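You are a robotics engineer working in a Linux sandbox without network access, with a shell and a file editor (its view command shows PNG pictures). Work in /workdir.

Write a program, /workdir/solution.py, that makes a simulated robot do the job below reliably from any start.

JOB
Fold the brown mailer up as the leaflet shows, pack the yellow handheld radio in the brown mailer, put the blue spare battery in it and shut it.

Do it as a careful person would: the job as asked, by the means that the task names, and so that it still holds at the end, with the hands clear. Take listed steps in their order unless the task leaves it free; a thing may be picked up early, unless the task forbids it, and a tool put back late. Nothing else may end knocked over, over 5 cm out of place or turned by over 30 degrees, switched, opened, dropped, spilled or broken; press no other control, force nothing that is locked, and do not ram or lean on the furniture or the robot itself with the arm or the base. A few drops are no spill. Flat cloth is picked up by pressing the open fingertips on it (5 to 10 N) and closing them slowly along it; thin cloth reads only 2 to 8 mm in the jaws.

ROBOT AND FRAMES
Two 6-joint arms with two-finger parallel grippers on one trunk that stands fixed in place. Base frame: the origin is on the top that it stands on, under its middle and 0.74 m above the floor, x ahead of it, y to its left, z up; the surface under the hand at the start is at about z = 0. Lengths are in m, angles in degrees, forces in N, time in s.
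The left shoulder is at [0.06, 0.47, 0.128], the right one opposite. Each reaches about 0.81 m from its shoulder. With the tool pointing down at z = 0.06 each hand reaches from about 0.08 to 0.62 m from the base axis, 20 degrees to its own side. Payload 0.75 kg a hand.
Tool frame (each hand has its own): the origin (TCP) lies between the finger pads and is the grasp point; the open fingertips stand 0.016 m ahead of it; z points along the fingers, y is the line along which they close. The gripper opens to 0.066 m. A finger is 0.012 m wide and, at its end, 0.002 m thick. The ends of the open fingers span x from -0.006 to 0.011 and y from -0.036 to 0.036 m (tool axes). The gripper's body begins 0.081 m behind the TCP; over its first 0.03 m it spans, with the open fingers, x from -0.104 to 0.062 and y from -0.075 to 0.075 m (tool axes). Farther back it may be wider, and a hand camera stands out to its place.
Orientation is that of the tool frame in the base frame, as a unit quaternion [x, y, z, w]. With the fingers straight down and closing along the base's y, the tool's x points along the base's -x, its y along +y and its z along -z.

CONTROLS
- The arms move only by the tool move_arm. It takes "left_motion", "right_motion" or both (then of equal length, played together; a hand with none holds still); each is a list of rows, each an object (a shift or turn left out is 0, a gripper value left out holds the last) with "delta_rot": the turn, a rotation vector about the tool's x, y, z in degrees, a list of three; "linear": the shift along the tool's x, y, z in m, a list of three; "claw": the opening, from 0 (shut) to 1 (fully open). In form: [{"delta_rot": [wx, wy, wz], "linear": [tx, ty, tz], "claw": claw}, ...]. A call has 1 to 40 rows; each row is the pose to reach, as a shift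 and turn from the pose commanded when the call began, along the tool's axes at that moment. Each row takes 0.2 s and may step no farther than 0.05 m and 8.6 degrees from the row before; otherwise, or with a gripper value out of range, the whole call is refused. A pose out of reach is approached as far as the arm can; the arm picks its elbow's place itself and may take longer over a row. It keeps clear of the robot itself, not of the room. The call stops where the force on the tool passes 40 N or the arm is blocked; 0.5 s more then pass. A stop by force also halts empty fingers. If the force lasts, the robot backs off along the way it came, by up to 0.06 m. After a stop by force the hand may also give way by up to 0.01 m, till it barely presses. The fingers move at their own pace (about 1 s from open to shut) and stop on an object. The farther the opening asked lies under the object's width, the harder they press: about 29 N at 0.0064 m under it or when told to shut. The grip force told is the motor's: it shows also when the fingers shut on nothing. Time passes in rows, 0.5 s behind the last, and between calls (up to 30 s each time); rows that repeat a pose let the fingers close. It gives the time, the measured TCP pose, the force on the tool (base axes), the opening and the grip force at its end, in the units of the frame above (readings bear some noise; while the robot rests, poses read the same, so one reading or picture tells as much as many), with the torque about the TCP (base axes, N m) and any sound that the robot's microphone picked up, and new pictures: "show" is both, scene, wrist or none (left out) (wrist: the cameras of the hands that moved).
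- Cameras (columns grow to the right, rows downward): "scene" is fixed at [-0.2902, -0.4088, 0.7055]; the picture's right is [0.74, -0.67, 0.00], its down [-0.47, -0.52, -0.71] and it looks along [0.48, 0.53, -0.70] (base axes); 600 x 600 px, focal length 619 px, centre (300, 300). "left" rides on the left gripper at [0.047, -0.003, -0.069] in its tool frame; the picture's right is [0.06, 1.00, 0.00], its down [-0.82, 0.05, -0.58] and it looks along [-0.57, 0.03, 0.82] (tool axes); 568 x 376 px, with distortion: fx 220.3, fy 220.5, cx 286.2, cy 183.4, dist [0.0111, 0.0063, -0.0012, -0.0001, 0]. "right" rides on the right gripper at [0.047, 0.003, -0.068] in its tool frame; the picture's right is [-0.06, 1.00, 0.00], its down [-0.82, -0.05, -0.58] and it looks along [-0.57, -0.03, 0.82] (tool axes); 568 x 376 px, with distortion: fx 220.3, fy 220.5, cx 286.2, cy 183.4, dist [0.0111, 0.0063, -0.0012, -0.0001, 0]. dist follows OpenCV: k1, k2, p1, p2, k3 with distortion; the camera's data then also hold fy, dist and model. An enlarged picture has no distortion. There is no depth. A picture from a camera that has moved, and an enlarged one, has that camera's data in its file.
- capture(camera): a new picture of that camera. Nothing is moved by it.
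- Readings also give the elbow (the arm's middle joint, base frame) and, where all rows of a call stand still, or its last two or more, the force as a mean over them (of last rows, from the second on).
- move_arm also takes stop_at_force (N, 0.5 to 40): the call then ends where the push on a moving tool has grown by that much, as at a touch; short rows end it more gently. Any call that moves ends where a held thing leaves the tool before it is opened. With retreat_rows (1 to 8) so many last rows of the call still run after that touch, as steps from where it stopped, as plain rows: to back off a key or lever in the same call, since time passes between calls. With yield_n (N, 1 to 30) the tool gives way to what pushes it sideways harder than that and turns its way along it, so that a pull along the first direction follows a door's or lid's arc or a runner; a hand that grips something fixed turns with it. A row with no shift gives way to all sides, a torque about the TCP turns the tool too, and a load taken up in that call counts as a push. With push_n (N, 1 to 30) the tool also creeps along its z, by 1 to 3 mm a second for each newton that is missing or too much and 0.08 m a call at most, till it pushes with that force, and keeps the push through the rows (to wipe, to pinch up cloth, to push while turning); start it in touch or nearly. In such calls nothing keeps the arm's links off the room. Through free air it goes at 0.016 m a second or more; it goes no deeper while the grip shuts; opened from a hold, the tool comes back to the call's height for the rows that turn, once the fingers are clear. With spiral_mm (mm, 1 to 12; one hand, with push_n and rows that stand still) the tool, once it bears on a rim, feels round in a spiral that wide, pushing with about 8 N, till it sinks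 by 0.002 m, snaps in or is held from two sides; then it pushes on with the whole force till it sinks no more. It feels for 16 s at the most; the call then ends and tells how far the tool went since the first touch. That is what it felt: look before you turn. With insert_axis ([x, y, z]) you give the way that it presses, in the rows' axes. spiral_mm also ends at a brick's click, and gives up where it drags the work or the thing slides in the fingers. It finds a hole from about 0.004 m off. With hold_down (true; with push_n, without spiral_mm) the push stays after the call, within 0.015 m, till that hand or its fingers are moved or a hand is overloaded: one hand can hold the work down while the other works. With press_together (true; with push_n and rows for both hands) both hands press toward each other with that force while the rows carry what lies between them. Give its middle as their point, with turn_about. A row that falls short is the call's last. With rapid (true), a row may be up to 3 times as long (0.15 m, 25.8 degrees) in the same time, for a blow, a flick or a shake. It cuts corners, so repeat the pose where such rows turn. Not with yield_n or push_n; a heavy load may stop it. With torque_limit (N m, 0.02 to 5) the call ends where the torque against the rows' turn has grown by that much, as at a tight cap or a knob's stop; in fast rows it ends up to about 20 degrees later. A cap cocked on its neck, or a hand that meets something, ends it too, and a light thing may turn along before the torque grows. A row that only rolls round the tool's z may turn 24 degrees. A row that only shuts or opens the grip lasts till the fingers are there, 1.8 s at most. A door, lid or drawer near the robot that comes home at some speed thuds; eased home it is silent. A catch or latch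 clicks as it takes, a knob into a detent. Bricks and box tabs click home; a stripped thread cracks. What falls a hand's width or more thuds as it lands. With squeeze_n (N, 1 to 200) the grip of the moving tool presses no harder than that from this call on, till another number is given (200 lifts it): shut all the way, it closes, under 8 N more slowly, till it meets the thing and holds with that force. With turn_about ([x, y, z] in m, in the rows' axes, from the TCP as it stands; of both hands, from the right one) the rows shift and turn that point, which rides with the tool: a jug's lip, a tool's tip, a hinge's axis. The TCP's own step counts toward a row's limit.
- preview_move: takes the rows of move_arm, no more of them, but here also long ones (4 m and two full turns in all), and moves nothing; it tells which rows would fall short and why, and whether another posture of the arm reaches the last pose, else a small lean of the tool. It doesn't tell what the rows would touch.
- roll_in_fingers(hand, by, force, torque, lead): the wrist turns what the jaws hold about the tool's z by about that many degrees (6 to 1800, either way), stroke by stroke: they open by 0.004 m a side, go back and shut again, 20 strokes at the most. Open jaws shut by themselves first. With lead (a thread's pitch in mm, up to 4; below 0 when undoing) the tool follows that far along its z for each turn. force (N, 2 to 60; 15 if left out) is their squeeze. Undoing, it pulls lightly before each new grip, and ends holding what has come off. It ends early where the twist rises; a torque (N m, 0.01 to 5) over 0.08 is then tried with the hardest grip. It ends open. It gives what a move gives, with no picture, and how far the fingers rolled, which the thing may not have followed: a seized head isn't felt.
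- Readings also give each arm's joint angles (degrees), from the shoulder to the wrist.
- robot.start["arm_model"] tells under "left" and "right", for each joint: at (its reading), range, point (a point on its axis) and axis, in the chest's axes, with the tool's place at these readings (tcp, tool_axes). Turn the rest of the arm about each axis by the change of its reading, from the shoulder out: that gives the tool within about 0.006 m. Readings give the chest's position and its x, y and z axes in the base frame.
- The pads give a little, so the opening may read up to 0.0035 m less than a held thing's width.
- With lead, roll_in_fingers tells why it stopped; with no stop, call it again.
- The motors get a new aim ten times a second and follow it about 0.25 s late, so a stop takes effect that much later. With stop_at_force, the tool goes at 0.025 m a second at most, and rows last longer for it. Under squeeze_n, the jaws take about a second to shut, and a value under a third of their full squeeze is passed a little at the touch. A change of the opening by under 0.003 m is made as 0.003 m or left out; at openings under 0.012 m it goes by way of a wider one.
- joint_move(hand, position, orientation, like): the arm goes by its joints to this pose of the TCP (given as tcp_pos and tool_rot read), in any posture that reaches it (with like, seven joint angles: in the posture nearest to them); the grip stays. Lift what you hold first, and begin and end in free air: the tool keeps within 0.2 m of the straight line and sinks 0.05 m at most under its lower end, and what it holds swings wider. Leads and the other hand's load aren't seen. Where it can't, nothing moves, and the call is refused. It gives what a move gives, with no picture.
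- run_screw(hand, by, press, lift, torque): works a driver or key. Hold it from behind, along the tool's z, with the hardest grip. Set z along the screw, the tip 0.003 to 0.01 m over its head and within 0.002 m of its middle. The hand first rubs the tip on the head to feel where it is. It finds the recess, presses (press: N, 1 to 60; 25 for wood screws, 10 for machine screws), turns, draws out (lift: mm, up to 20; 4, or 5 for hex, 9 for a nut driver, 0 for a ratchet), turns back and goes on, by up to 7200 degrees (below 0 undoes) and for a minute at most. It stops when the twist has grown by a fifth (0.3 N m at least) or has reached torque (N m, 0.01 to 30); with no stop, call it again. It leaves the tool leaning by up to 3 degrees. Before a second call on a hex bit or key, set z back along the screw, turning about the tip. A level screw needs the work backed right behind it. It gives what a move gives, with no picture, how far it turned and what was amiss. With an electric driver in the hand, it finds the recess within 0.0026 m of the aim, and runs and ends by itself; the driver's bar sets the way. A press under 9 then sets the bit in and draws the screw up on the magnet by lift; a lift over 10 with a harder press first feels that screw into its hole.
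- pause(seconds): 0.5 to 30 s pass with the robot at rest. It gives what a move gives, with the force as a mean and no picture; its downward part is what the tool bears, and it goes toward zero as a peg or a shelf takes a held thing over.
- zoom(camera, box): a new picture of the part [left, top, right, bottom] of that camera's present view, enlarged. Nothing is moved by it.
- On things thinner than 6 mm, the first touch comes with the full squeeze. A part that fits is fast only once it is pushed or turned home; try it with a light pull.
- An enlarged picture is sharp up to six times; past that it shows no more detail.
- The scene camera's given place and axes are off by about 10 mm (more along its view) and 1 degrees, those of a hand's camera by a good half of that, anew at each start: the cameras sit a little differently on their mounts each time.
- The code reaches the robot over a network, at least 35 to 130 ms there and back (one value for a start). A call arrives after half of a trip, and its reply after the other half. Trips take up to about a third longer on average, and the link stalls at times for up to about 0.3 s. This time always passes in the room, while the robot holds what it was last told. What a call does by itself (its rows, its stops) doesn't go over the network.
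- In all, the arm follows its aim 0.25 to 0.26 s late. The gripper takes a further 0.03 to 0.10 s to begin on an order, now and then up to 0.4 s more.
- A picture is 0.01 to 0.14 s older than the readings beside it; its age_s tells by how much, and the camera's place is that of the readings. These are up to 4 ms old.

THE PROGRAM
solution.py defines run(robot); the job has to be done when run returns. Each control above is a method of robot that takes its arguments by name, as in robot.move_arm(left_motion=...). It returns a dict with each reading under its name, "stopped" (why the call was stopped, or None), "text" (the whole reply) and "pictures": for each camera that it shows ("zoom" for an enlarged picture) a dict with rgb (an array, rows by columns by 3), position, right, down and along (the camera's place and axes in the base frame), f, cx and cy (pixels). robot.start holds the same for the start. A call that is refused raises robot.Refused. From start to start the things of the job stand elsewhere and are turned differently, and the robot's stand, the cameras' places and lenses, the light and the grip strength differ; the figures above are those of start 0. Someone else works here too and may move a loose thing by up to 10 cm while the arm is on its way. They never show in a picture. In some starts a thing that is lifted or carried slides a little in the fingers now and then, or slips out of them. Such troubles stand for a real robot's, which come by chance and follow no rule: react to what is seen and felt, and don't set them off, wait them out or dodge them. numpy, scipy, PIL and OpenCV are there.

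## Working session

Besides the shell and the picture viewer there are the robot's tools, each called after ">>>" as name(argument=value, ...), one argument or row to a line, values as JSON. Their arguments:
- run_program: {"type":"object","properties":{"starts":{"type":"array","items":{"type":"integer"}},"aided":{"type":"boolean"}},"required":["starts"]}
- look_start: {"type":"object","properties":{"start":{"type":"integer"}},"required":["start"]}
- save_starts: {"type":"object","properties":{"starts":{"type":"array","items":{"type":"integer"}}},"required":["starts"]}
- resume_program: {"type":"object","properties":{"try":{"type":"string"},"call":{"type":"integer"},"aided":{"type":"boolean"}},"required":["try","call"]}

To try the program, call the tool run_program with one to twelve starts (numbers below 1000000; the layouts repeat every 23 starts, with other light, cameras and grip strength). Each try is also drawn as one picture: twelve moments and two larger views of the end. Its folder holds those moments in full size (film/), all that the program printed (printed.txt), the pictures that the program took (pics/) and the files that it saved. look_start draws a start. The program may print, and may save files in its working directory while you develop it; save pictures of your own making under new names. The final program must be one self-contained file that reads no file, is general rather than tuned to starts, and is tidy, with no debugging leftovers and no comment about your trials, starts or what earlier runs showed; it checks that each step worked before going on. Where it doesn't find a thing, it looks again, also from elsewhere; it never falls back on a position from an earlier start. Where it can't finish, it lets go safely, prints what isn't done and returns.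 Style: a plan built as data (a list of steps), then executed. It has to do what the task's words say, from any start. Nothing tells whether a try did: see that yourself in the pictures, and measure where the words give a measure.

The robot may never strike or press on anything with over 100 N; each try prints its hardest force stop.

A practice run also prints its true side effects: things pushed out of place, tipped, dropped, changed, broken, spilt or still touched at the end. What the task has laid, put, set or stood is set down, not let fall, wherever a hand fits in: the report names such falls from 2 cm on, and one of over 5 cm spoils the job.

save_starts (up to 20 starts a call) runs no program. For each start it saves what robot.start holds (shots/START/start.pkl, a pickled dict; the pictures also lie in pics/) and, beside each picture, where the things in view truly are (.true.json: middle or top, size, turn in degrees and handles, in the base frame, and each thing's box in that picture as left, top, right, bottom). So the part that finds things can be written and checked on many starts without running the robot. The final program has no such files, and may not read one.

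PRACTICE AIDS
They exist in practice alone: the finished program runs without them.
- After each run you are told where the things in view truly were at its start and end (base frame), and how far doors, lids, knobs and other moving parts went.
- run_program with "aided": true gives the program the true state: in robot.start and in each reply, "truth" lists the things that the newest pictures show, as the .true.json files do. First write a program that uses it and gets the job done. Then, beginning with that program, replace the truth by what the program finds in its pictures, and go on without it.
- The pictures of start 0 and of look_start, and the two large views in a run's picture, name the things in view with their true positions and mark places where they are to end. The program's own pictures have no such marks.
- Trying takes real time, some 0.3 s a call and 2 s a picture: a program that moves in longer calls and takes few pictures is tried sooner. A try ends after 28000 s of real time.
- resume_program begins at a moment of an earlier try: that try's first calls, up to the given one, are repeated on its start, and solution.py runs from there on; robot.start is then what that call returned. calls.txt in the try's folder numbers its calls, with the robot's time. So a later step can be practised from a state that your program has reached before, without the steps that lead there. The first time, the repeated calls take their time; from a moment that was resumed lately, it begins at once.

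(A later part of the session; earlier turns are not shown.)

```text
truly, at the end (base frame, m): black job board middle [0.181, -0.265, 0.012], turned -84.0 degrees; duster middle [0.352, 0.551, 0.018], its own corners [[0.282, 0.526, 0.001], [0.23, 0.578, 0.007], [0.5, 0.557, 0.001], [0.378, 0.436, 0.001]], 28% lying open; brown mailer back wall middle [0.216, 0.052, 0.034], turned to 91.0 degrees (shut 90.0, open 0.0); brown mailer right wall top middle [0.281, -0.028, 0.067], turned to 88.9 degrees (shut 90.0, open 0.0); brown mailer front wall middle [0.179, -0.049, 0.034], turned to 89.3 degrees (shut 90.0, open 0.0); brown mailer right outer wall middle [0.284, -0.029, 0.034], turned to 89.6 degrees (shut 90.0, open 0.0); brown mailer right inner wall middle [0.277, -0.027, 0.035], turned to 90.4 degrees (shut 90.0, open 0.0); brown mailer left wall top middle [0.116, 0.032, 0.067], turned to 88.3 degrees (shut 90.0, open 0.0); brown mailer lid middle [0.198, 0.002, 0.064], turned to 91.5 degrees (shut 90.0, open 0.0); brown mailer left lid wing middle [0.126, 0.03, 0.04], turned to 95.1 degrees (shut 90.0, open 0.0); brown mailer left inner wall middle [0.119, 0.031, 0.035], turned to 91.1 degrees (shut 90.0, open 0.0); brown mailer left outer wall middle [0.113, 0.033, 0.034], turned to 89.6 degrees (shut 90.0, open 0.0); mailer leaflet middle [0.549, 0.048, 0.133], turned -103.0 degrees
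truly, parts that move: brown mailer right lid wing turns from 90 (shut) to 0 (open) degrees: 0 at the start, 0 to 164.3 on the way, 93.8 at the end; brown mailer right inner wall turns from 90 (shut) to 0 (open) degrees: 0 at the start, -0.1 to 110 on the way, 90.4 at the end; brown mailer right back ear turns from 90 (shut) to 0 (open) degrees: 0 at the start, -6.3 to 146.9 on the way, 89.5 at the end; brown mailer lid turns from 90 (shut) to 0 (open) degrees: -0 at the start, -96.1 to 91.5 on the way, 91.5 at the end; brown mailer tuck flap turns from 90 (shut) to 0 (open) degrees: -0 at the start, -0 to 114 on the way, 88.1 at the end; brown mailer right wall top turns from 90 (shut) to 0 (open) degrees: 0 at the start, 0 to 99.5 on the way, 88.9 at the end; brown mailer back wall turns from 90 (shut) to 0 (open) degrees: -0 at the start, -0.1 to 139 on the way, 91 at the end; brown mailer right outer wall turns from 90 (shut) to 0 (open) degrees: -0 at the start, -0 to 90.4 on the way, 89.6 at the end
The mailer is folded, packed and shut.

start 209: the program ran to its end; ended at 625 s after 398 calls; force stops 0; side effects: none; picture: runs/087_start209/film.png
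truly, at the start (base frame, m): brown mailer middle [0.159, 0.119, 0.002], turned -57.0 degrees; yellow handheld radio middle [0.16, -0.244, 0.021], turned -79.0 degrees; brown mailer inside top [0.162, 0.121, 0.003], turned -57.0 degrees; blue spare battery middle [0.06, -0.254, 0.019], turned -86.0 degrees; brown mailer right back ear middle [0.291, 0.071, 0.002], turned to 0.0 degrees (shut 90.0, open 0.0); brown mailer right lid wing middle [0.359, 0.125, 0.002], turned to 0.0 degrees (shut 90.0, open 0.0); brown mailer back wall middle [0.231, 0.166, 0.002], turned to -0.0 degrees (shut 90.0, open 0.0); brown mailer lid middle [0.303, 0.212, 0.002], turned to -0.0 degrees (shut 90.0, open 0.0); brown mailer right outer wall middle [0.226, 0.015, 0.002], turned to -0.0 degrees (shut 90.0, open 0.0); brown mailer right wall top middle [0.245, -0.015, 0.002], turned to 0.0 degrees (shut 90.0, open 0.0); brown mailer right inner wall middle [0.265, -0.045, 0.002], turned to 0.0 degrees (shut 90.0, open 0.0); brown mailer tuck flap middle [0.371, 0.256, 0.002], turned to -0.0 degrees (shut 90.0, open 0.0); mailer leaflet middle [0.562, 0.004, 0.133], turned -104.0 degrees; brown mailer right front ear middle [0.148, -0.021, 0.002], turned to -0.0 degrees (shut 90.0, open 0.0); brown mailer left lid wing middle [0.246, 0.299, 0.002], turned to 0.0 degrees (shut 90.0, open 0.0); brown mailer left back ear middle [0.17, 0.258, 0.002], turned to 0.0 degrees (shut 90.0, open 0.0)
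truly, at the end (base frame, m): brown mailer middle [0.188, 0.004, 0.002], turned -21.0 degrees; duster middle [0.352, 0.551, 0.018], its own corners [[0.282, 0.526, 0.001], [0.23, 0.578, 0.007], [0.5, 0.557, 0.001], [0.378, 0.436, 0.001]], 28% lying open; black job board middle [0.104, -0.248, 0.012], turned -82.0 degrees; brown mailer right wall top middle [0.27, -0.027, 0.067], turned to 88.6 degrees (shut 90.0, open 0.0); brown mailer back wall middle [0.207, 0.054, 0.034], turned to 91.0 degrees (shut 90.0, open 0.0); brown mailer front wall middle [0.169, -0.047, 0.034], turned to 89.3 degrees (shut 90.0, open 0.0); brown mailer tuck flap middle [0.17, -0.044, 0.033], turned to 88.1 degrees (shut 90.0, open 0.0); brown mailer right outer wall middle [0.273, -0.028, 0.034], turned to 89.6 degrees (shut 90.0, open 0.0); brown mailer right inner wall middle [0.266, -0.026, 0.035], turned to 90.8 degrees (shut 90.0, open 0.0); brown mailer lid middle [0.188, 0.005, 0.064], turned to 91.5 degrees (shut 90.0, open 0.0); brown mailer left wall top middle [0.106, 0.035, 0.067], turned to 88.5 degrees (shut 90.0, open 0.0); brown mailer left lid wing middle [0.115, 0.033, 0.04], turned to 93.1 degrees (shut 90.0, open 0.0); brown mailer left outer wall middle [0.103, 0.036, 0.034], turned to 89.6 degrees (shut 90.0, open 0.0)
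truly, parts that move: brown mailer right back ear turns from 90 (shut) to 0 (open) degrees: 0 at the start, -6.5 to 147.7 on the way, 89.5 at the end; brown mailer right lid wing turns from 90 (shut) to 0 (open) degrees: 0 at the start, 0 to 161.2 on the way, 91.9 at the end; brown mailer back wall turns from 90 (shut) to 0 (open) degrees: -0 at the start, -0 to 139.1 on the way, 91 at the end; brown mailer lid turns from 90 (shut) to 0 (open) degrees: -0 at the start, -96.4 to 91.5 on the way, 91.5 at the end; brown mailer right outer wall turns from 90 (shut) to 0 (open) degrees: -0 at the start, -0 to 90.4 on the way, 89.6 at the end; brown mailer right wall top turns from 90 (shut) to 0 (open) degrees: 0 at the start, 0 to 98.2 on the way, 88.6 at the end; brown mailer right inner wall turns from 90 (shut) to 0 (open) degrees: 0 at the start, 0 to 107.7 on the way, 90.8 at the end; brown mailer tuck flap turns from 90 (shut) to 0 (open) degrees: -0 at the start, -0 to 113.3 on the way, 88.1 at the end
The mailer is folded, packed and shut.

start 210: the program ran to its end; ended at 647 s after 400 calls; force stops 0; side effects: none; picture: runs/087_start210/film.png
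truly, at the start (base frame, m): brown mailer middle [0.157, 0.154, 0.002], turned -70.0 degrees; yellow handheld radio middle [0.177, -0.247, 0.021], turned -83.0 degrees; brown mailer inside top [0.161, 0.156, 0.003], turned -70.0 degrees; blue spare battery middle [0.076, -0.25, 0.019], turned -90.0 degrees; brown mailer right lid wing middle [0.354, 0.116, 0.002], turned to 0.0 degrees (shut 90.0, open 0.0); brown mailer right back ear middle [0.275, 0.079, 0.002], turned to 0.0 degrees (shut 90.0, open 0.0); brown mailer lid middle [0.318, 0.213, 0.002], turned to -0.0 degrees (shut 90.0, open 0.0); brown mailer back wall middle [0.239, 0.184, 0.002], turned to -0.0 degrees (shut 90.0, open 0.0); mailer leaflet middle [0.549, 0.151, 0.133], turned -81.0 degrees; brown mailer tuck flap middle [0.395, 0.241, 0.002], turned to -0.0 degrees (shut 90.0, open 0.0); brown mailer right outer wall middle [0.2, 0.038, 0.002], turned to -0.0 degrees (shut 90.0, open 0.0); brown mailer right inner wall middle [0.224, -0.028, 0.002], turned to 0.0 degrees (shut 90.0, open 0.0); brown mailer right wall top middle [0.212, 0.005, 0.002], turned to 0.0 degrees (shut 90.0, open 0.0); brown mailer left lid wing middle [0.283, 0.31, 0.002], turned to 0.0 degrees (shut 90.0, open 0.0); brown mailer left back ear middle [0.199, 0.288, 0.002], turned to 0.0 degrees (shut 90.0, open 0.0); brown mailer right front ear middle [0.115, 0.021, 0.002], turned to -0.0 degrees (shut 90.0, open 0.0)
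truly, at the end (base frame, m): brown mailer middle [0.196, 0.002, 0.002], turned -21.0 degrees; duster middle [0.352, 0.551, 0.018], its own corners [[0.282, 0.526, 0.001], [0.23, 0.578, 0.007], [0.5, 0.557, 0.001], [0.378, 0.436, 0.001]], 28% lying open; black job board middle [0.121, -0.247, 0.012], turned -86.0 degrees; mailer leaflet middle [0.549, 0.151, 0.133], turned -81.0 degrees; brown mailer right wall top middle [0.278, -0.029, 0.067], turned to 88.3 degrees (shut 90.0, open 0.0); brown mailer back wall middle [0.215, 0.052, 0.034], turned to 91.0 degrees (shut 90.0, open 0.0); brown mailer front wall middle [0.176, -0.049, 0.034], turned to 89.3 degrees (shut 90.0, open 0.0); brown mailer tuck flap middle [0.177, -0.046, 0.033], turned to 88.1 degrees (shut 90.0, open 0.0); brown mailer right outer wall middle [0.281, -0.03, 0.034], turned to 89.6 degrees (shut 90.0, open 0.0); brown mailer right inner wall middle [0.274, -0.028, 0.035], turned to 91.1 degrees (shut 90.0, open 0.0); brown mailer left wall top middle [0.114, 0.034, 0.067], turned to 89.4 degrees (shut 90.0, open 0.0); brown mailer lid middle [0.196, 0.003, 0.064], turned to 91.5 degrees (shut 90.0, open 0.0); brown mailer left lid wing middle [0.123, 0.032, 0.04], turned to 92.3 degrees (shut 90.0, open 0.0); brown mailer left inner wall middle [0.117, 0.032, 0.035], turned to 90.0 degrees (shut 90.0, open 0.0); brown mailer left outer wall middle [0.111, 0.035, 0.034], turned to 89.6 degrees (shut 90.0, open 0.0)
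truly, parts that move: brown mailer right lid wing turns from 90 (shut) to 0 (open) degrees: 0 at the start, 0 to 165.2 on the way, 94 at the end; brown mailer right back ear turns from 90 (shut) to 0 (open) degrees: 0 at the start, -8.2 to 146.5 on the way, 89.5 at the end; brown mailer lid turns from 90 (shut) to 0 (open) degrees: -0 at the start, -97.1 to 91.5 on the way, 91.5 at the end; brown mailer back wall turns from 90 (shut) to 0 (open) degrees: -0 at the start, -0.1 to 140.2 on the way, 91 at the end; brown mailer tuck flap turns from 90 (shut) to 0 (open) degrees: -0 at the start, -0 to 111.2 on the way, 88.1 at the end; brown mailer right outer wall turns from 90 (shut) to 0 (open) degrees: -0 at the start, -0 to 90.4 on the way, 89.6 at the end; brown mailer right inner wall turns from 90 (shut) to 0 (open) degrees: 0 at the start, -0.5 to 107.6 on the way, 91.1 at the end; brown mailer right wall top turns from 90 (shut) to 0 (open) degrees: 0 at the start, -0.3 to 99.2 on the way, 88.3 at the end
The mailer is folded, packed and shut.

start 211: the program ran to its end; ended at 620 s after 389 calls; force stops 0; side effects: none; picture: runs/087_start211/film.png
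truly, at the start (base frame, m): brown mailer middle [0.111, 0.15, 0.002], turned -95.0 degrees; yellow handheld radio middle [0.191, -0.265, 0.021], turned -79.0 degrees; brown mailer inside top [0.115, 0.15, 0.003], turned -95.0 degrees; blue spare battery middle [0.091, -0.275, 0.019], turned -86.0 degrees; brown mailer tuck flap middle [0.363, 0.13, 0.002], turned to -0.0 degrees (shut 90.0, open 0.0); brown mailer lid middle [0.282, 0.136, 0.002], turned to -0.0 degrees (shut 90.0, open 0.0); brown mailer right lid wing middle [0.274, 0.033, 0.002], turned to 0.0 degrees (shut 90.0, open 0.0); mailer leaflet middle [0.527, 0.134, 0.133], turned -82.0 degrees; brown mailer back wall middle [0.197, 0.143, 0.002], turned to -0.0 degrees (shut 90.0, open 0.0); brown mailer right back ear middle [0.187, 0.032, 0.002], turned to 0.0 degrees (shut 90.0, open 0.0); brown mailer left lid wing middle [0.29, 0.239, 0.002], turned to 0.0 degrees (shut 90.0, open 0.0); brown mailer left back ear middle [0.205, 0.254, 0.002], turned to 0.0 degrees (shut 90.0, open 0.0); black job board middle [0.136, -0.269, 0.012], turned -82.0 degrees; brown mailer right outer wall middle [0.101, 0.027, 0.002], turned to -0.0 degrees (shut 90.0, open 0.0); brown mailer right wall top middle [0.098, -0.009, 0.002], turned to 0.0 degrees (shut 90.0, open 0.0); brown mailer right inner wall middle [0.096, -0.044, 0.002], turned to 0.0 degrees (shut 90.0, open 0.0)
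truly, at the end (base frame, m): brown mailer middle [0.194, -0.008, 0.002], turned -19.0 degrees; duster middle [0.302, 0.551, 0.018], its own corners [[0.232, 0.526, 0.001], [0.18, 0.578, 0.007], [0.45, 0.557, 0.001], [0.328, 0.436, 0.001]], 28% lying open; black job board middle [0.136, -0.269, 0.012], turned -82.0 degrees; brown mailer right front ear middle [0.267, -0.066, 0.033], turned to 89.5 degrees (shut 90.0, open 0.0); brown mailer right wall top middle [0.277, -0.037, 0.067], turned to 88.8 degrees (shut 90.0, open 0.0); brown mailer front wall middle [0.176, -0.06, 0.034], turned to 89.2 degrees (shut 90.0, open 0.0); mailer leaflet middle [0.527, 0.134, 0.133], turned -82.0 degrees; brown mailer tuck flap middle [0.177, -0.057, 0.033], turned to 88.1 degrees (shut 90.0, open 0.0); brown mailer right outer wall middle [0.28, -0.038, 0.034], turned to 89.6 degrees (shut 90.0, open 0.0); brown mailer right inner wall middle [0.273, -0.036, 0.035], turned to 90.6 degrees (shut 90.0, open 0.0); brown mailer back wall middle [0.211, 0.042, 0.034], turned to 91.0 degrees (shut 90.0, open 0.0); brown mailer lid middle [0.194, -0.008, 0.064], turned to 91.5 degrees (shut 90.0, open 0.0); brown mailer left wall top middle [0.111, 0.02, 0.067], turned to 90.0 degrees (shut 90.0, open 0.0); brown mailer left lid wing middle [0.121, 0.019, 0.04], turned to 93.1 degrees (shut 90.0, open 0.0); brown mailer left inner wall middle [0.115, 0.019, 0.035], turned to 89.4 degrees (shut 90.0, open 0.0); brown mailer left outer wall middle [0.108, 0.021, 0.034], turned to 89.6 degrees (shut 90.0, open 0.0)
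truly, parts that move: brown mailer tuck flap turns from 90 (shut) to 0 (open) degrees: -0 at the start, -0.2 to 117.8 on the way, 88.1 at the end; brown mailer lid turns from 90 (shut) to 0 (open) degrees: -0 at the start, -97.4 to 91.5 on the way, 91.5 at the end; brown mailer right lid wing turns from 90 (shut) to 0 (open) degrees: 0 at the start, 0 to 165.1 on the way, 94 at the end; brown mailer back wall turns from 90 (shut) to 0 (open) degrees: -0 at the start, -0.1 to 140.2 on the way, 91 at the end; brown mailer right back ear turns from 90 (shut) to 0 (open) degrees: 0 at the start, -8.3 to 148.1 on the way, 89.5 at the end; brown mailer left lid wing turns from 90 (shut) to 0 (open) degrees: 0 at the start, 0 to 163.1 on the way, 93.1 at the end; brown mailer left back ear turns from 90 (shut) to 0 (open) degrees: 0 at the start, -8.3 to 145.7 on the way, 89.5 at the end; brown mailer right outer wall turns from 90 (shut) to 0 (open) degrees: -0 at the start, -0 to 90.4 on the way, 89.6 at the end
The mailer is folded, packed and shut.
```

```bash
cd /workdir && cp solution.py tmp/solution_087.py && ls runs/087_start200/film | head -20; ls runs/087_start200/pics | grep png | tail -24 | tr '\n' ' '; python3 - <<'EOF'
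import cv2,glob,numpy as np
rows=[]
for d in sorted(glob.glob('/workdir/runs/087_start*')):
    F=sorted(glob.glob(d+'/pics/*.png'),key=lambda f:int(f.split('/')[-1].split('_')[0]))
    # the last lone picture of the right hand is the look into the packed box
    lone=[f for i,f in enumerate(F[:-1]) if f.endswith('right.png') and not F[i+1].endswith('scene.png')]
    a=cv2.imread(lone[-1])[20:290,104:464]; a=cv2.resize(a,(240,180))
    b=cv2.imread([f for f in F if f.endswith('scene.png')][-1])[200:380,200:440]
    t=np.hstack([a,b]); cv2.putText(t,d[-3:],(3,16),0,.6,(0,255,255),2); rows.append(t)
cv2.imwrite('/workdir/tmp/ends.png',np.vstack([np.hstack(rows[i:i+3]) for i in range(0,12,3)]))
EOF
```

```text
00_0s.png
01_51s.png
02_111s.png
03_157s.png
04_235s.png
05_315s.png
06_383s.png
07_404s.png
08_469s.png
09_519s.png
10_613s.png
11_640s.png
345_scene.png 354_right.png 355_scene.png 357_right.png 358_scene.png 367_left.png 368_scene.png 373_left.png 374_right.png 375_scene.png 378_right.png 380_right.png 382_right.png 392_right.png 397_right.png 399_right.png 401_right.png 412_right.png 419_left.png 420_right.png 421_scene.png 429_left.png 430_right.png 431_scene.png 
```

View /workdir/tmp/ends.png

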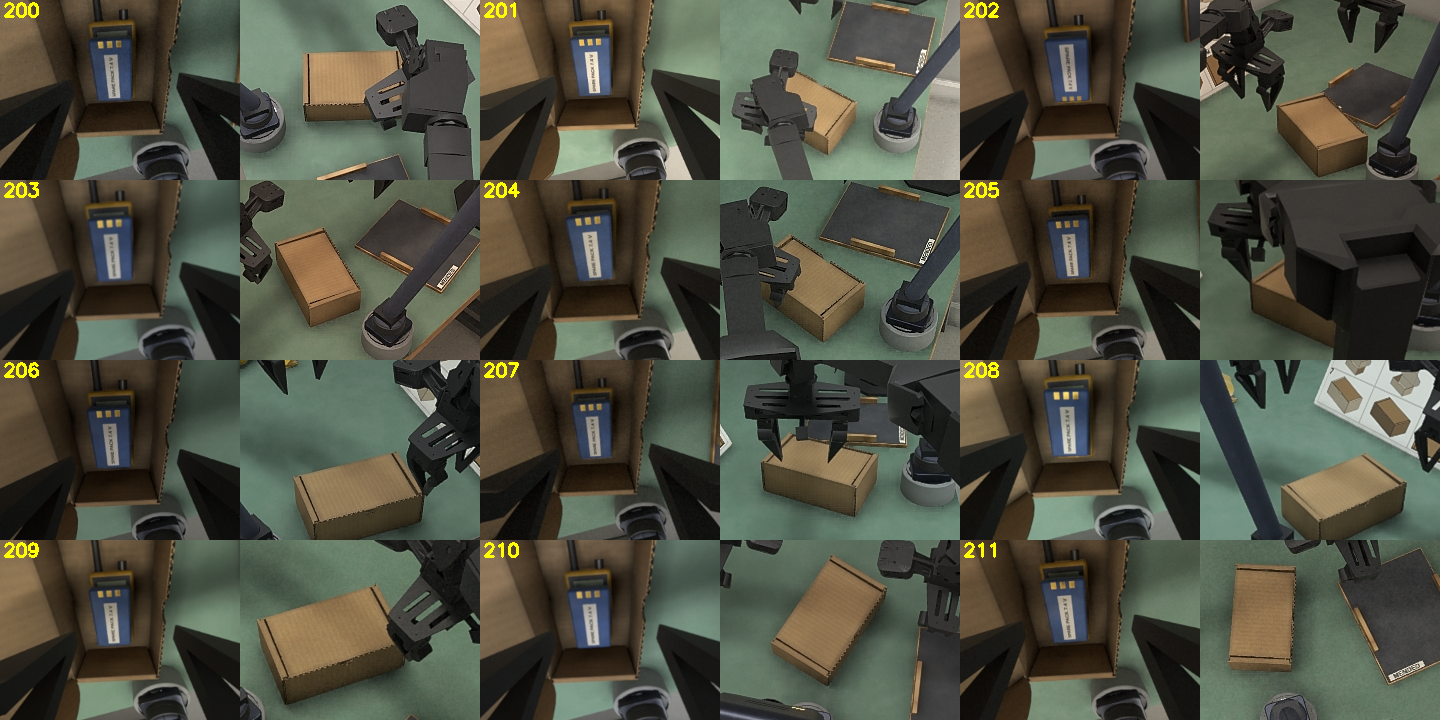

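View /workdir/runs/087_start207/film.png

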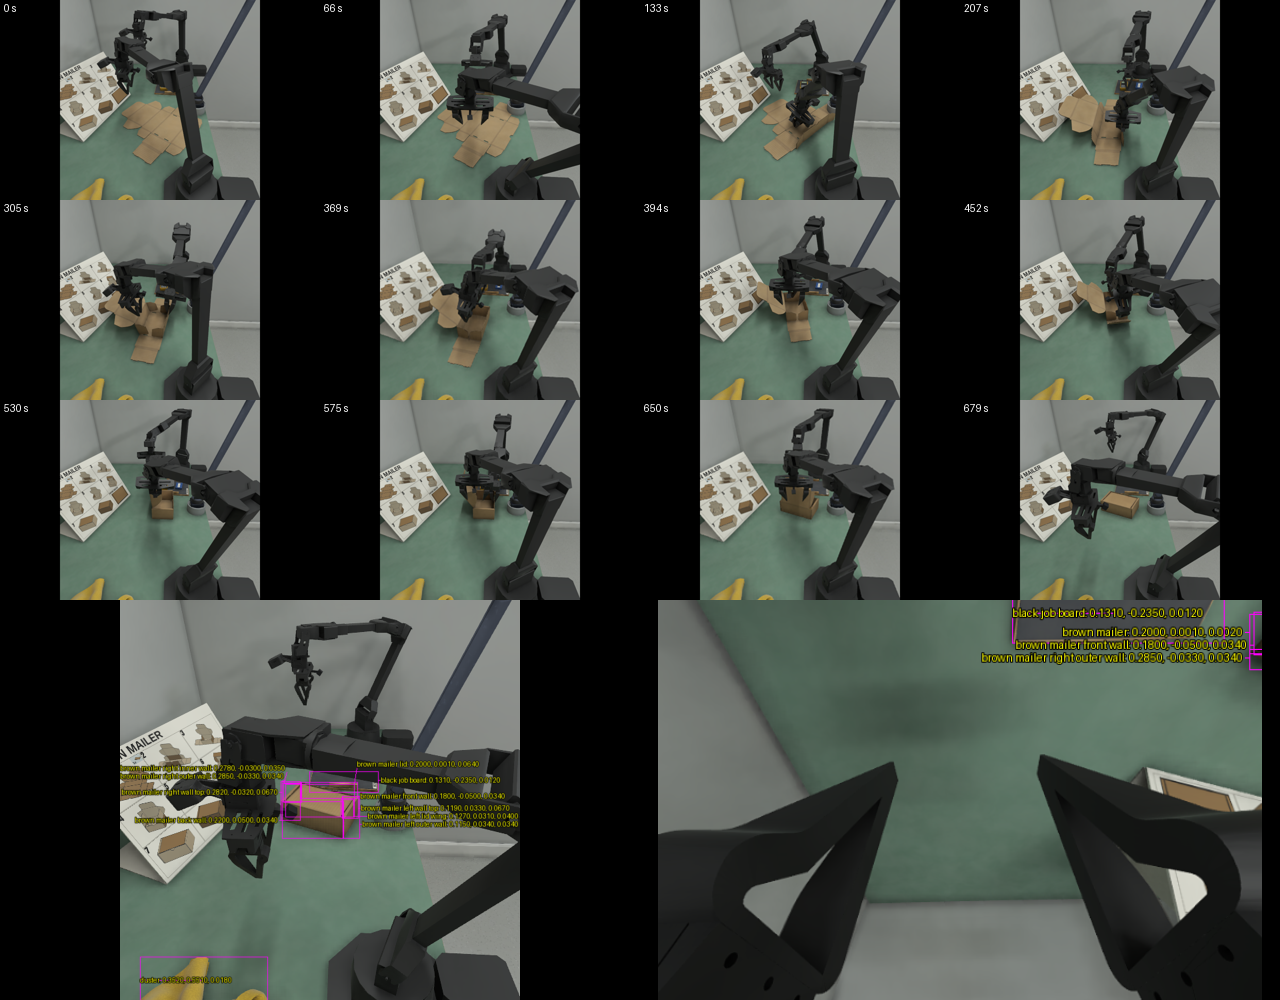

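>>> run_program(
  starts=[212,213,214,215,216,217,218,219,220,221,222],
)

```text
start 212: the program ran to its end; ended at 655 s after 401 calls; force stops 0; side effects: none; picture: runs/088_start212/film.png
truly, at the start (base frame, m): brown mailer middle [0.139, 0.123, 0.002], turned -98.0 degrees; yellow handheld radio middle [0.174, -0.246, 0.021], turned -89.0 degrees; brown mailer inside top [0.143, 0.122, 0.003], turned -98.0 degrees; blue spare battery middle [0.074, -0.238, 0.019], turned -96.0 degrees; brown mailer lid middle [0.309, 0.099, 0.002], turned to -0.0 degrees (shut 90.0, open 0.0); brown mailer tuck flap middle [0.389, 0.088, 0.002], turned to -0.0 degrees (shut 90.0, open 0.0); brown mailer left lid wing middle [0.323, 0.201, 0.002], turned to 0.0 degrees (shut 90.0, open 0.0); brown mailer back wall middle [0.225, 0.111, 0.002], turned to -0.0 degrees (shut 90.0, open 0.0); brown mailer right lid wing middle [0.294, -0.004, 0.002], turned to 0.0 degrees (shut 90.0, open 0.0); brown mailer left back ear middle [0.238, 0.221, 0.002], turned to 0.0 degrees (shut 90.0, open 0.0); mailer leaflet middle [0.581, 0.078, 0.133], turned -95.0 degrees; brown mailer right back ear middle [0.208, 0.001, 0.002], turned to 0.0 degrees (shut 90.0, open 0.0); black job board middle [0.119, -0.24, 0.012], turned -92.0 degrees; brown mailer right inner wall middle [0.112, -0.07, 0.002], turned to 0.0 degrees (shut 90.0, open 0.0); brown mailer right wall top middle [0.117, -0.035, 0.002], turned to 0.0 degrees (shut 90.0, open 0.0); brown mailer left outer wall middle [0.156, 0.245, 0.002], turned to -0.0 degrees (shut 90.0, open 0.0)
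truly, at the end (base frame, m): brown mailer middle [0.189, -0.002, 0.002], turned -20.0 degrees; duster middle [0.352, 0.551, 0.018], its own corners [[0.282, 0.526, 0.001], [0.23, 0.578, 0.007], [0.5, 0.556, 0.001], [0.378, 0.436, 0.001]], 28% lying open; black job board middle [0.119, -0.24, 0.012], turned -92.0 degrees; brown mailer right wall top middle [0.271, -0.032, 0.067], turned to 88.1 degrees (shut 90.0, open 0.0); brown mailer back wall middle [0.207, 0.048, 0.034], turned to 91.0 degrees (shut 90.0, open 0.0); brown mailer front wall middle [0.17, -0.053, 0.034], turned to 89.3 degrees (shut 90.0, open 0.0); brown mailer right outer wall middle [0.275, -0.033, 0.034], turned to 89.6 degrees (shut 90.0, open 0.0); brown mailer right inner wall middle [0.268, -0.031, 0.035], turned to 91.3 degrees (shut 90.0, open 0.0); brown mailer left wall top middle [0.107, 0.028, 0.067], turned to 88.2 degrees (shut 90.0, open 0.0); brown mailer lid middle [0.189, -0.002, 0.064], turned to 91.5 degrees (shut 90.0, open 0.0); brown mailer left lid wing middle [0.116, 0.026, 0.04], turned to 92.6 degrees (shut 90.0, open 0.0); brown mailer left inner wall middle [0.11, 0.026, 0.035], turned to 91.2 degrees (shut 90.0, open 0.0); brown mailer left outer wall middle [0.103, 0.029, 0.034], turned to 89.6 degrees (shut 90.0, open 0.0)
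truly, parts that move: brown mailer lid turns from 90 (shut) to 0 (open) degrees: -0 at the start, -96.6 to 91.5 on the way, 91.5 at the end; brown mailer tuck flap turns from 90 (shut) to 0 (open) degrees: -0 at the start, -0 to 118.1 on the way, 88.1 at the end; brown mailer left lid wing turns from 90 (shut) to 0 (open) degrees: 0 at the start, 0 to 162.1 on the way, 92.6 at the end; brown mailer back wall turns from 90 (shut) to 0 (open) degrees: -0 at the start, -0.1 to 139.2 on the way, 91 at the end; brown mailer right lid wing turns from 90 (shut) to 0 (open) degrees: 0 at the start, 0 to 164.4 on the way, 93.8 at the end; brown mailer left back ear turns from 90 (shut) to 0 (open) degrees: 0 at the start, -6.7 to 147 on the way, 89.5 at the end; brown mailer right back ear turns from 90 (shut) to 0 (open) degrees: 0 at the start, -6.7 to 147.1 on the way, 89.5 at the end; brown mailer right inner wall turns from 90 (shut) to 0 (open) degrees: 0 at the start, -0.6 to 110.3 on the way, 91.3 at the end
The mailer is folded, packed and shut.

start 213: the program ran to its end; ended at 644 s after 400 calls; force stops 0; side effects: none; picture: runs/088_start213/film.png
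truly, at the start (base frame, m): brown mailer middle [0.15, 0.155, 0.002], turned -85.0 degrees; yellow handheld radio middle [0.178, -0.256, 0.021], turned -85.0 degrees; brown mailer inside top [0.154, 0.156, 0.003], turned -85.0 degrees; brown mailer right lid wing middle [0.331, 0.069, 0.002], turned to 0.0 degrees (shut 90.0, open 0.0); brown mailer lid middle [0.321, 0.172, 0.002], turned to -0.0 degrees (shut 90.0, open 0.0); brown mailer tuck flap middle [0.402, 0.179, 0.002], turned to -0.0 degrees (shut 90.0, open 0.0); brown mailer right back ear middle [0.246, 0.053, 0.002], turned to 0.0 degrees (shut 90.0, open 0.0); brown mailer back wall middle [0.237, 0.164, 0.002], turned to -0.0 degrees (shut 90.0, open 0.0); mailer leaflet middle [0.564, 0.064, 0.133], turned -88.0 degrees; brown mailer left lid wing middle [0.311, 0.275, 0.002], turned to 0.0 degrees (shut 90.0, open 0.0); brown mailer right inner wall middle [0.169, -0.038, 0.002], turned to 0.0 degrees (shut 90.0, open 0.0); brown mailer right outer wall middle [0.162, 0.032, 0.002], turned to -0.0 degrees (shut 90.0, open 0.0); brown mailer left back ear middle [0.224, 0.274, 0.002], turned to 0.0 degrees (shut 90.0, open 0.0); brown mailer right wall top middle [0.165, -0.003, 0.002], turned to 0.0 degrees (shut 90.0, open 0.0); black job board middle [0.122, -0.255, 0.012], turned -88.0 degrees; brown mailer left outer wall middle [0.139, 0.278, 0.002], turned to -0.0 degrees (shut 90.0, open 0.0)
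truly, at the end (base frame, m): brown mailer middle [0.199, -0.001, 0.002], turned -22.0 degrees; duster middle [0.352, 0.551, 0.018], its own corners [[0.282, 0.526, 0.001], [0.23, 0.578, 0.007], [0.5, 0.556, 0.001], [0.378, 0.436, 0.001]], 28% lying open; black job board middle [0.122, -0.255, 0.012], turned -88.0 degrees; brown mailer right front ear middle [0.269, -0.062, 0.033], turned to 89.5 degrees (shut 90.0, open 0.0); brown mailer right wall top middle [0.281, -0.034, 0.067], turned to 89.3 degrees (shut 90.0, open 0.0); brown mailer back wall middle [0.219, 0.049, 0.034], turned to 91.0 degrees (shut 90.0, open 0.0); brown mailer front wall middle [0.179, -0.052, 0.034], turned to 89.3 degrees (shut 90.0, open 0.0); brown mailer right outer wall middle [0.284, -0.035, 0.034], turned to 89.6 degrees (shut 90.0, open 0.0); brown mailer right inner wall middle [0.277, -0.032, 0.035], turned to 90.1 degrees (shut 90.0, open 0.0); brown mailer left wall top middle [0.118, 0.031, 0.067], turned to 89.0 degrees (shut 90.0, open 0.0); brown mailer lid middle [0.2, -0.001, 0.064], turned to 91.5 degrees (shut 90.0, open 0.0); brown mailer left lid wing middle [0.127, 0.029, 0.04], turned to 93.4 degrees (shut 90.0, open 0.0); brown mailer left inner wall middle [0.121, 0.03, 0.035], turned to 90.4 degrees (shut 90.0, open 0.0); brown mailer left outer wall middle [0.115, 0.033, 0.034], turned to 89.6 degrees (shut 90.0, open 0.0); mailer leaflet middle [0.564, 0.064, 0.133], turned -88.0 degrees
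truly, parts that move: brown mailer right lid wing turns from 90 (shut) to 0 (open) degrees: 0 at the start, 0 to 159.9 on the way, 91.1 at the end; brown mailer lid turns from 90 (shut) to 0 (open) degrees: -0 at the start, -96 to 91.5 on the way, 91.5 at the end; brown mailer tuck flap turns from 90 (shut) to 0 (open) degrees: -0 at the start, -0 to 111.9 on the way, 88.1 at the end; brown mailer right back ear turns from 90 (shut) to 0 (open) degrees: 0 at the start, -6.6 to 147.5 on the way, 89.5 at the end; brown mailer back wall turns from 90 (shut) to 0 (open) degrees: -0 at the start, -0.1 to 139.1 on the way, 91 at the end; brown mailer left lid wing turns from 90 (shut) to 0 (open) degrees: 0 at the start, -0.1 to 163.5 on the way, 93.4 at the end; brown mailer right inner wall turns from 90 (shut) to 0 (open) degrees: 0 at the start, 0 to 107.5 on the way, 90.1 at the end; brown mailer right outer wall turns from 90 (shut) to 0 (open) degrees: -0 at the start, -0 to 90.4 on the way, 89.6 at the end
The mailer is folded, packed and shut.

start 214: the program ran to its end; ended at 666 s after 431 calls; force stops 1, the hardest at 42 N; side effects: none; picture: runs/088_start214/film.png
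truly, at the start (base frame, m): brown mailer middle [0.153, 0.13, 0.002], turned -58.0 degrees; yellow handheld radio middle [0.204, -0.23, 0.021], turned -74.0 degrees; brown mailer inside top [0.156, 0.133, 0.003], turned -58.0 degrees; blue spare battery middle [0.105, -0.25, 0.019], turned -81.0 degrees; brown mailer right lid wing middle [0.353, 0.135, 0.002], turned to 0.0 degrees (shut 90.0, open 0.0); brown mailer right back ear middle [0.284, 0.082, 0.002], turned to 0.0 degrees (shut 90.0, open 0.0); brown mailer lid middle [0.298, 0.223, 0.002], turned to -0.0 degrees (shut 90.0, open 0.0); brown mailer back wall middle [0.226, 0.177, 0.002], turned to -0.0 degrees (shut 90.0, open 0.0); brown mailer tuck flap middle [0.366, 0.266, 0.002], turned to -0.0 degrees (shut 90.0, open 0.0); brown mailer right outer wall middle [0.219, 0.026, 0.002], turned to -0.0 degrees (shut 90.0, open 0.0); mailer leaflet middle [0.558, 0.028, 0.133], turned -99.0 degrees; brown mailer right wall top middle [0.239, -0.004, 0.002], turned to 0.0 degrees (shut 90.0, open 0.0); brown mailer right inner wall middle [0.257, -0.034, 0.002], turned to 0.0 degrees (shut 90.0, open 0.0); brown mailer left lid wing middle [0.242, 0.31, 0.002], turned to 0.0 degrees (shut 90.0, open 0.0); black job board middle [0.149, -0.24, 0.012], turned -77.0 degrees; brown mailer left back ear middle [0.165, 0.27, 0.002], turned to 0.0 degrees (shut 90.0, open 0.0)
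truly, at the end (base frame, m): brown mailer middle [0.203, -0.004, 0.002], turned -21.0 degrees; duster middle [0.352, 0.551, 0.018], its own corners [[0.282, 0.526, 0.001], [0.23, 0.578, 0.007], [0.5, 0.556, 0.001], [0.378, 0.436, 0.001]], 28% lying open; black job board middle [0.149, -0.24, 0.012], turned -77.0 degrees; brown mailer right wall top middle [0.285, -0.035, 0.067], turned to 89.4 degrees (shut 90.0, open 0.0); brown mailer back wall middle [0.221, 0.046, 0.034], turned to 91.0 degrees (shut 90.0, open 0.0); brown mailer front wall middle [0.183, -0.055, 0.034], turned to 89.3 degrees (shut 90.0, open 0.0); brown mailer tuck flap middle [0.184, -0.052, 0.033], turned to 88.1 degrees (shut 90.0, open 0.0); brown mailer right outer wall middle [0.288, -0.036, 0.034], turned to 89.6 degrees (shut 90.0, open 0.0); brown mailer right inner wall middle [0.281, -0.034, 0.035], turned to 90.0 degrees (shut 90.0, open 0.0); brown mailer left wall top middle [0.121, 0.027, 0.067], turned to 88.3 degrees (shut 90.0, open 0.0); brown mailer lid middle [0.203, -0.004, 0.064], turned to 91.5 degrees (shut 90.0, open 0.0); brown mailer left lid wing middle [0.129, 0.025, 0.04], turned to 90.1 degrees (shut 90.0, open 0.0); brown mailer left inner wall middle [0.124, 0.026, 0.035], turned to 91.1 degrees (shut 90.0, open 0.0); brown mailer left outer wall middle [0.117, 0.028, 0.034], turned to 89.6 degrees (shut 90.0, open 0.0)
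truly, parts that move: brown mailer right lid wing turns from 90 (shut) to 0 (open) degrees: 0 at the start, 0 to 165.7 on the way, 94 at the end; brown mailer right back ear turns from 90 (shut) to 0 (open) degrees: 0 at the start, -6 to 145.7 on the way, 89.5 at the end; brown mailer lid turns from 90 (shut) to 0 (open) degrees: -0 at the start, -96.4 to 91.5 on the way, 91.5 at the end; brown mailer back wall turns from 90 (shut) to 0 (open) degrees: -0 at the start, -0 to 138.8 on the way, 91 at the end; brown mailer tuck flap turns from 90 (shut) to 0 (open) degrees: -0 at the start, -0 to 117.7 on the way, 88.1 at the end; brown mailer right outer wall turns from 90 (shut) to 0 (open) degrees: -0 at the start, -0 to 90.4 on the way, 89.6 at the end; brown mailer right wall top turns from 90 (shut) to 0 (open) degrees: 0 at the start, -0.1 to 99.7 on the way, 89.4 at the end; brown mailer right inner wall turns from 90 (shut) to 0 (open) degrees: 0 at the start, -0.2 to 106.9 on the way, 90 at the end
Trouble with the step 'lift the left side': a move was stopped: stopped in row 7 (left hand): the force on the tool passed its limit at 42 N (the readings are from after the stop); the commanded pose is now the measured one.
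The mailer is folded, packed and shut.

start 215: the program ran to its end; ended at 631 s after 402 calls; force stops 0; side effects: none; picture: runs/088_start215/film.png
truly, at the start (base frame, m): brown mailer middle [0.142, 0.057, 0.002], turned -75.0 degrees; yellow handheld radio middle [0.213, -0.263, 0.021], turned -81.0 degrees; brown mailer inside top [0.146, 0.058, 0.003], turned -75.0 degrees; blue spare battery middle [0.113, -0.27, 0.019], turned -88.0 degrees; brown mailer right back ear middle [0.253, -0.028, 0.002], turned to 0.0 degrees (shut 90.0, open 0.0); brown mailer right lid wing middle [0.335, 0.002, 0.002], turned to 0.0 degrees (shut 90.0, open 0.0); brown mailer back wall middle [0.225, 0.079, 0.002], turned to -0.0 degrees (shut 90.0, open 0.0); brown mailer lid middle [0.307, 0.102, 0.002], turned to -0.0 degrees (shut 90.0, open 0.0); brown mailer right outer wall middle [0.174, -0.063, 0.002], turned to -0.0 degrees (shut 90.0, open 0.0); brown mailer right wall top middle [0.184, -0.097, 0.002], turned to 0.0 degrees (shut 90.0, open 0.0); brown mailer right inner wall middle [0.193, -0.131, 0.002], turned to 0.0 degrees (shut 90.0, open 0.0); brown mailer tuck flap middle [0.385, 0.123, 0.002], turned to -0.0 degrees (shut 90.0, open 0.0); brown mailer right front ear middle [0.089, -0.073, 0.002], turned to -0.0 degrees (shut 90.0, open 0.0); brown mailer left lid wing middle [0.28, 0.202, 0.002], turned to 0.0 degrees (shut 90.0, open 0.0); brown mailer left back ear middle [0.194, 0.186, 0.002], turned to 0.0 degrees (shut 90.0, open 0.0); brown mailer front wall middle [0.059, 0.034, 0.002], turned to 0.0 degrees (shut 90.0, open 0.0)
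truly, at the end (base frame, m): brown mailer middle [0.196, 0.002, 0.002], turned -21.0 degrees; black job board middle [0.157, -0.265, 0.012], turned -84.0 degrees; duster middle [0.352, 0.551, 0.018], its own corners [[0.282, 0.526, 0.001], [0.23, 0.578, 0.007], [0.5, 0.557, 0.001], [0.378, 0.436, 0.001]], 28% lying open; brown mailer right front ear middle [0.267, -0.058, 0.033], turned to 89.5 degrees (shut 90.0, open 0.0); brown mailer right wall top middle [0.278, -0.029, 0.067], turned to 86.3 degrees (shut 90.0, open 0.0); brown mailer back wall middle [0.215, 0.052, 0.034], turned to 91.0 degrees (shut 90.0, open 0.0); brown mailer front wall middle [0.177, -0.049, 0.034], turned to 89.3 degrees (shut 90.0, open 0.0); brown mailer tuck flap middle [0.178, -0.046, 0.033], turned to 88.1 degrees (shut 90.0, open 0.0); brown mailer right outer wall middle [0.281, -0.03, 0.034], turned to 89.6 degrees (shut 90.0, open 0.0); brown mailer right inner wall middle [0.275, -0.028, 0.035], turned to 93.1 degrees (shut 90.0, open 0.0); brown mailer left wall top middle [0.114, 0.033, 0.067], turned to 89.4 degrees (shut 90.0, open 0.0); brown mailer lid middle [0.196, 0.002, 0.064], turned to 91.5 degrees (shut 90.0, open 0.0); brown mailer left lid wing middle [0.123, 0.031, 0.04], turned to 90.6 degrees (shut 90.0, open 0.0); brown mailer left inner wall middle [0.118, 0.031, 0.035], turned to 90.0 degrees (shut 90.0, open 0.0); brown mailer left outer wall middle [0.111, 0.034, 0.034], turned to 89.6 degrees (shut 90.0, open 0.0)
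truly, parts that move: brown mailer right back ear turns from 90 (shut) to 0 (open) degrees: 0 at the start, -8.4 to 146.6 on the way, 89.5 at the end; brown mailer right lid wing turns from 90 (shut) to 0 (open) degrees: 0 at the start, 0 to 166.7 on the way, 94.9 at the end; brown mailer back wall turns from 90 (shut) to 0 (open) degrees: -0 at the start, -0.1 to 140.3 on the way, 91 at the end; brown mailer lid turns from 90 (shut) to 0 (open) degrees: -0 at the start, -98.1 to 91.5 on the way, 91.5 at the end; brown mailer right outer wall turns from 90 (shut) to 0 (open) degrees: -0 at the start, -0 to 90.4 on the way, 89.6 at the end; brown mailer right wall top turns from 90 (shut) to 0 (open) degrees: 0 at the start, 0 to 99.4 on the way, 86.3 at the end; brown mailer right inner wall turns from 90 (shut) to 0 (open) degrees: 0 at the start, 0 to 110.3 on the way, 93.1 at the end; brown mailer tuck flap turns from 90 (shut) to 0 (open) degrees: -0 at the start, -0 to 112.3 on the way, 88.1 at the end
The mailer is folded, packed and shut.

start 216: the program ran to its end; ended at 680 s after 436 calls; force stops 0; side effects: none; picture: runs/088_start216/film.png
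truly, at the start (base frame, m): brown mailer middle [0.084, 0.143, 0.002], turned -90.0 degrees; yellow handheld radio middle [0.135, -0.225, 0.021], turned -89.0 degrees; brown mailer inside top [0.088, 0.143, 0.003], turned -90.0 degrees; blue spare battery middle [0.034, -0.218, 0.019], turned -96.0 degrees; brown mailer tuck flap middle [0.337, 0.141, 0.002], turned to -0.0 degrees (shut 90.0, open 0.0); brown mailer lid middle [0.256, 0.142, 0.002], turned to -0.0 degrees (shut 90.0, open 0.0); brown mailer right lid wing middle [0.255, 0.038, 0.002], turned to 0.0 degrees (shut 90.0, open 0.0); brown mailer left lid wing middle [0.256, 0.245, 0.002], turned to 0.0 degrees (shut 90.0, open 0.0); mailer leaflet middle [0.554, 0.055, 0.133], turned -106.0 degrees; brown mailer back wall middle [0.171, 0.142, 0.002], turned to -0.0 degrees (shut 90.0, open 0.0); brown mailer right back ear middle [0.169, 0.031, 0.002], turned to 0.0 degrees (shut 90.0, open 0.0); brown mailer left back ear middle [0.17, 0.254, 0.002], turned to 0.0 degrees (shut 90.0, open 0.0); brown mailer right inner wall middle [0.083, -0.052, 0.002], turned to 0.0 degrees (shut 90.0, open 0.0); brown mailer right outer wall middle [0.083, 0.019, 0.002], turned to -0.0 degrees (shut 90.0, open 0.0); brown mailer right wall top middle [0.083, -0.017, 0.002], turned to 0.0 degrees (shut 90.0, open 0.0); black job board middle [0.079, -0.22, 0.012], turned -92.0 degrees
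truly, at the end (base frame, m): brown mailer middle [0.194, -0.001, 0.002], turned -20.0 degrees; duster middle [0.352, 0.551, 0.018], its own corners [[0.282, 0.526, 0.001], [0.23, 0.578, 0.007], [0.5, 0.557, 0.001], [0.378, 0.436, 0.001]], 28% lying open; black job board middle [0.079, -0.22, 0.012], turned -92.0 degrees; brown mailer right wall top middle [0.276, -0.031, 0.067], turned to 83.1 degrees (shut 90.0, open 0.0); brown mailer back wall middle [0.212, 0.049, 0.034], turned to 91.0 degrees (shut 90.0, open 0.0); brown mailer front wall middle [0.175, -0.052, 0.034], turned to 89.3 degrees (shut 90.0, open 0.0); brown mailer right outer wall middle [0.279, -0.032, 0.034], turned to 89.6 degrees (shut 90.0, open 0.0); brown mailer right inner wall middle [0.273, -0.029, 0.035], turned to 96.2 degrees (shut 90.0, open 0.0); brown mailer lid middle [0.194, 0.0, 0.064], turned to 91.5 degrees (shut 90.0, open 0.0); brown mailer left wall top middle [0.111, 0.029, 0.067], turned to 88.5 degrees (shut 90.0, open 0.0); brown mailer left lid wing middle [0.12, 0.028, 0.04], turned to 90.6 degrees (shut 90.0, open 0.0); brown mailer left inner wall middle [0.115, 0.028, 0.035], turned to 90.9 degrees (shut 90.0, open 0.0); brown mailer left outer wall middle [0.108, 0.03, 0.034], turned to 89.6 degrees (shut 90.0, open 0.0); mailer leaflet middle [0.554, 0.055, 0.133], turned -106.0 degrees
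truly, parts that move: brown mailer tuck flap turns from 90 (shut) to 0 (open) degrees: -0 at the start, -0 to 115.9 on the way, 88.1 at the end; brown mailer lid turns from 90 (shut) to 0 (open) degrees: -0 at the start, -99.1 to 91.5 on the way, 91.5 at the end; brown mailer right lid wing turns from 90 (shut) to 0 (open) degrees: 0 at the start, 0 to 160.3 on the way, 91.4 at the end; brown mailer left lid wing turns from 90 (shut) to 0 (open) degrees: 0 at the start, -0.1 to 158.9 on the way, 90.6 at the end; brown mailer back wall turns from 90 (shut) to 0 (open) degrees: -0 at the start, -0 to 141.7 on the way, 91 at the end; brown mailer right back ear turns from 90 (shut) to 0 (open) degrees: 0 at the start, -11.5 to 147 on the way, 89.5 at the end; brown mailer left back ear turns from 90 (shut) to 0 (open) degrees: 0 at the start, -11.5 to 147.2 on the way, 89.5 at the end; brown mailer right inner wall turns from 90 (shut) to 0 (open) degrees: 0 at the start, -0.3 to 109.9 on the way, 96.2 at the end
Trouble with the step 'lift the right side': it is not seen to have worked.
The mailer is folded, packed and shut.

start 217: the program ran to its end; ended at 659 s after 399 calls; force stops 0; side effects: none; picture: runs/088_start217/film.png
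truly, at the start (base frame, m): brown mailer middle [0.162, 0.124, 0.002], turned -78.0 degrees; yellow handheld radio middle [0.207, -0.222, 0.021], turned -86.0 degrees; brown mailer inside top [0.166, 0.124, 0.003], turned -78.0 degrees; blue spare battery middle [0.106, -0.221, 0.019], turned -93.0 degrees; brown mailer right lid wing middle [0.351, 0.057, 0.002], turned to 0.0 degrees (shut 90.0, open 0.0); brown mailer lid middle [0.33, 0.158, 0.002], turned to -0.0 degrees (shut 90.0, open 0.0); brown mailer right back ear middle [0.268, 0.032, 0.002], turned to 0.0 degrees (shut 90.0, open 0.0); brown mailer back wall middle [0.247, 0.141, 0.002], turned to -0.0 degrees (shut 90.0, open 0.0); brown mailer tuck flap middle [0.41, 0.175, 0.002], turned to -0.0 degrees (shut 90.0, open 0.0); mailer leaflet middle [0.548, 0.004, 0.133], turned -93.0 degrees; brown mailer left lid wing middle [0.309, 0.26, 0.002], turned to 0.0 degrees (shut 90.0, open 0.0); brown mailer right outer wall middle [0.187, 0.003, 0.002], turned to -0.0 degrees (shut 90.0, open 0.0); brown mailer right inner wall middle [0.202, -0.067, 0.002], turned to 0.0 degrees (shut 90.0, open 0.0); brown mailer left back ear middle [0.223, 0.25, 0.002], turned to 0.0 degrees (shut 90.0, open 0.0); brown mailer right wall top middle [0.195, -0.032, 0.002], turned to 0.0 degrees (shut 90.0, open 0.0); black job board middle [0.151, -0.22, 0.012], turned -89.0 degrees
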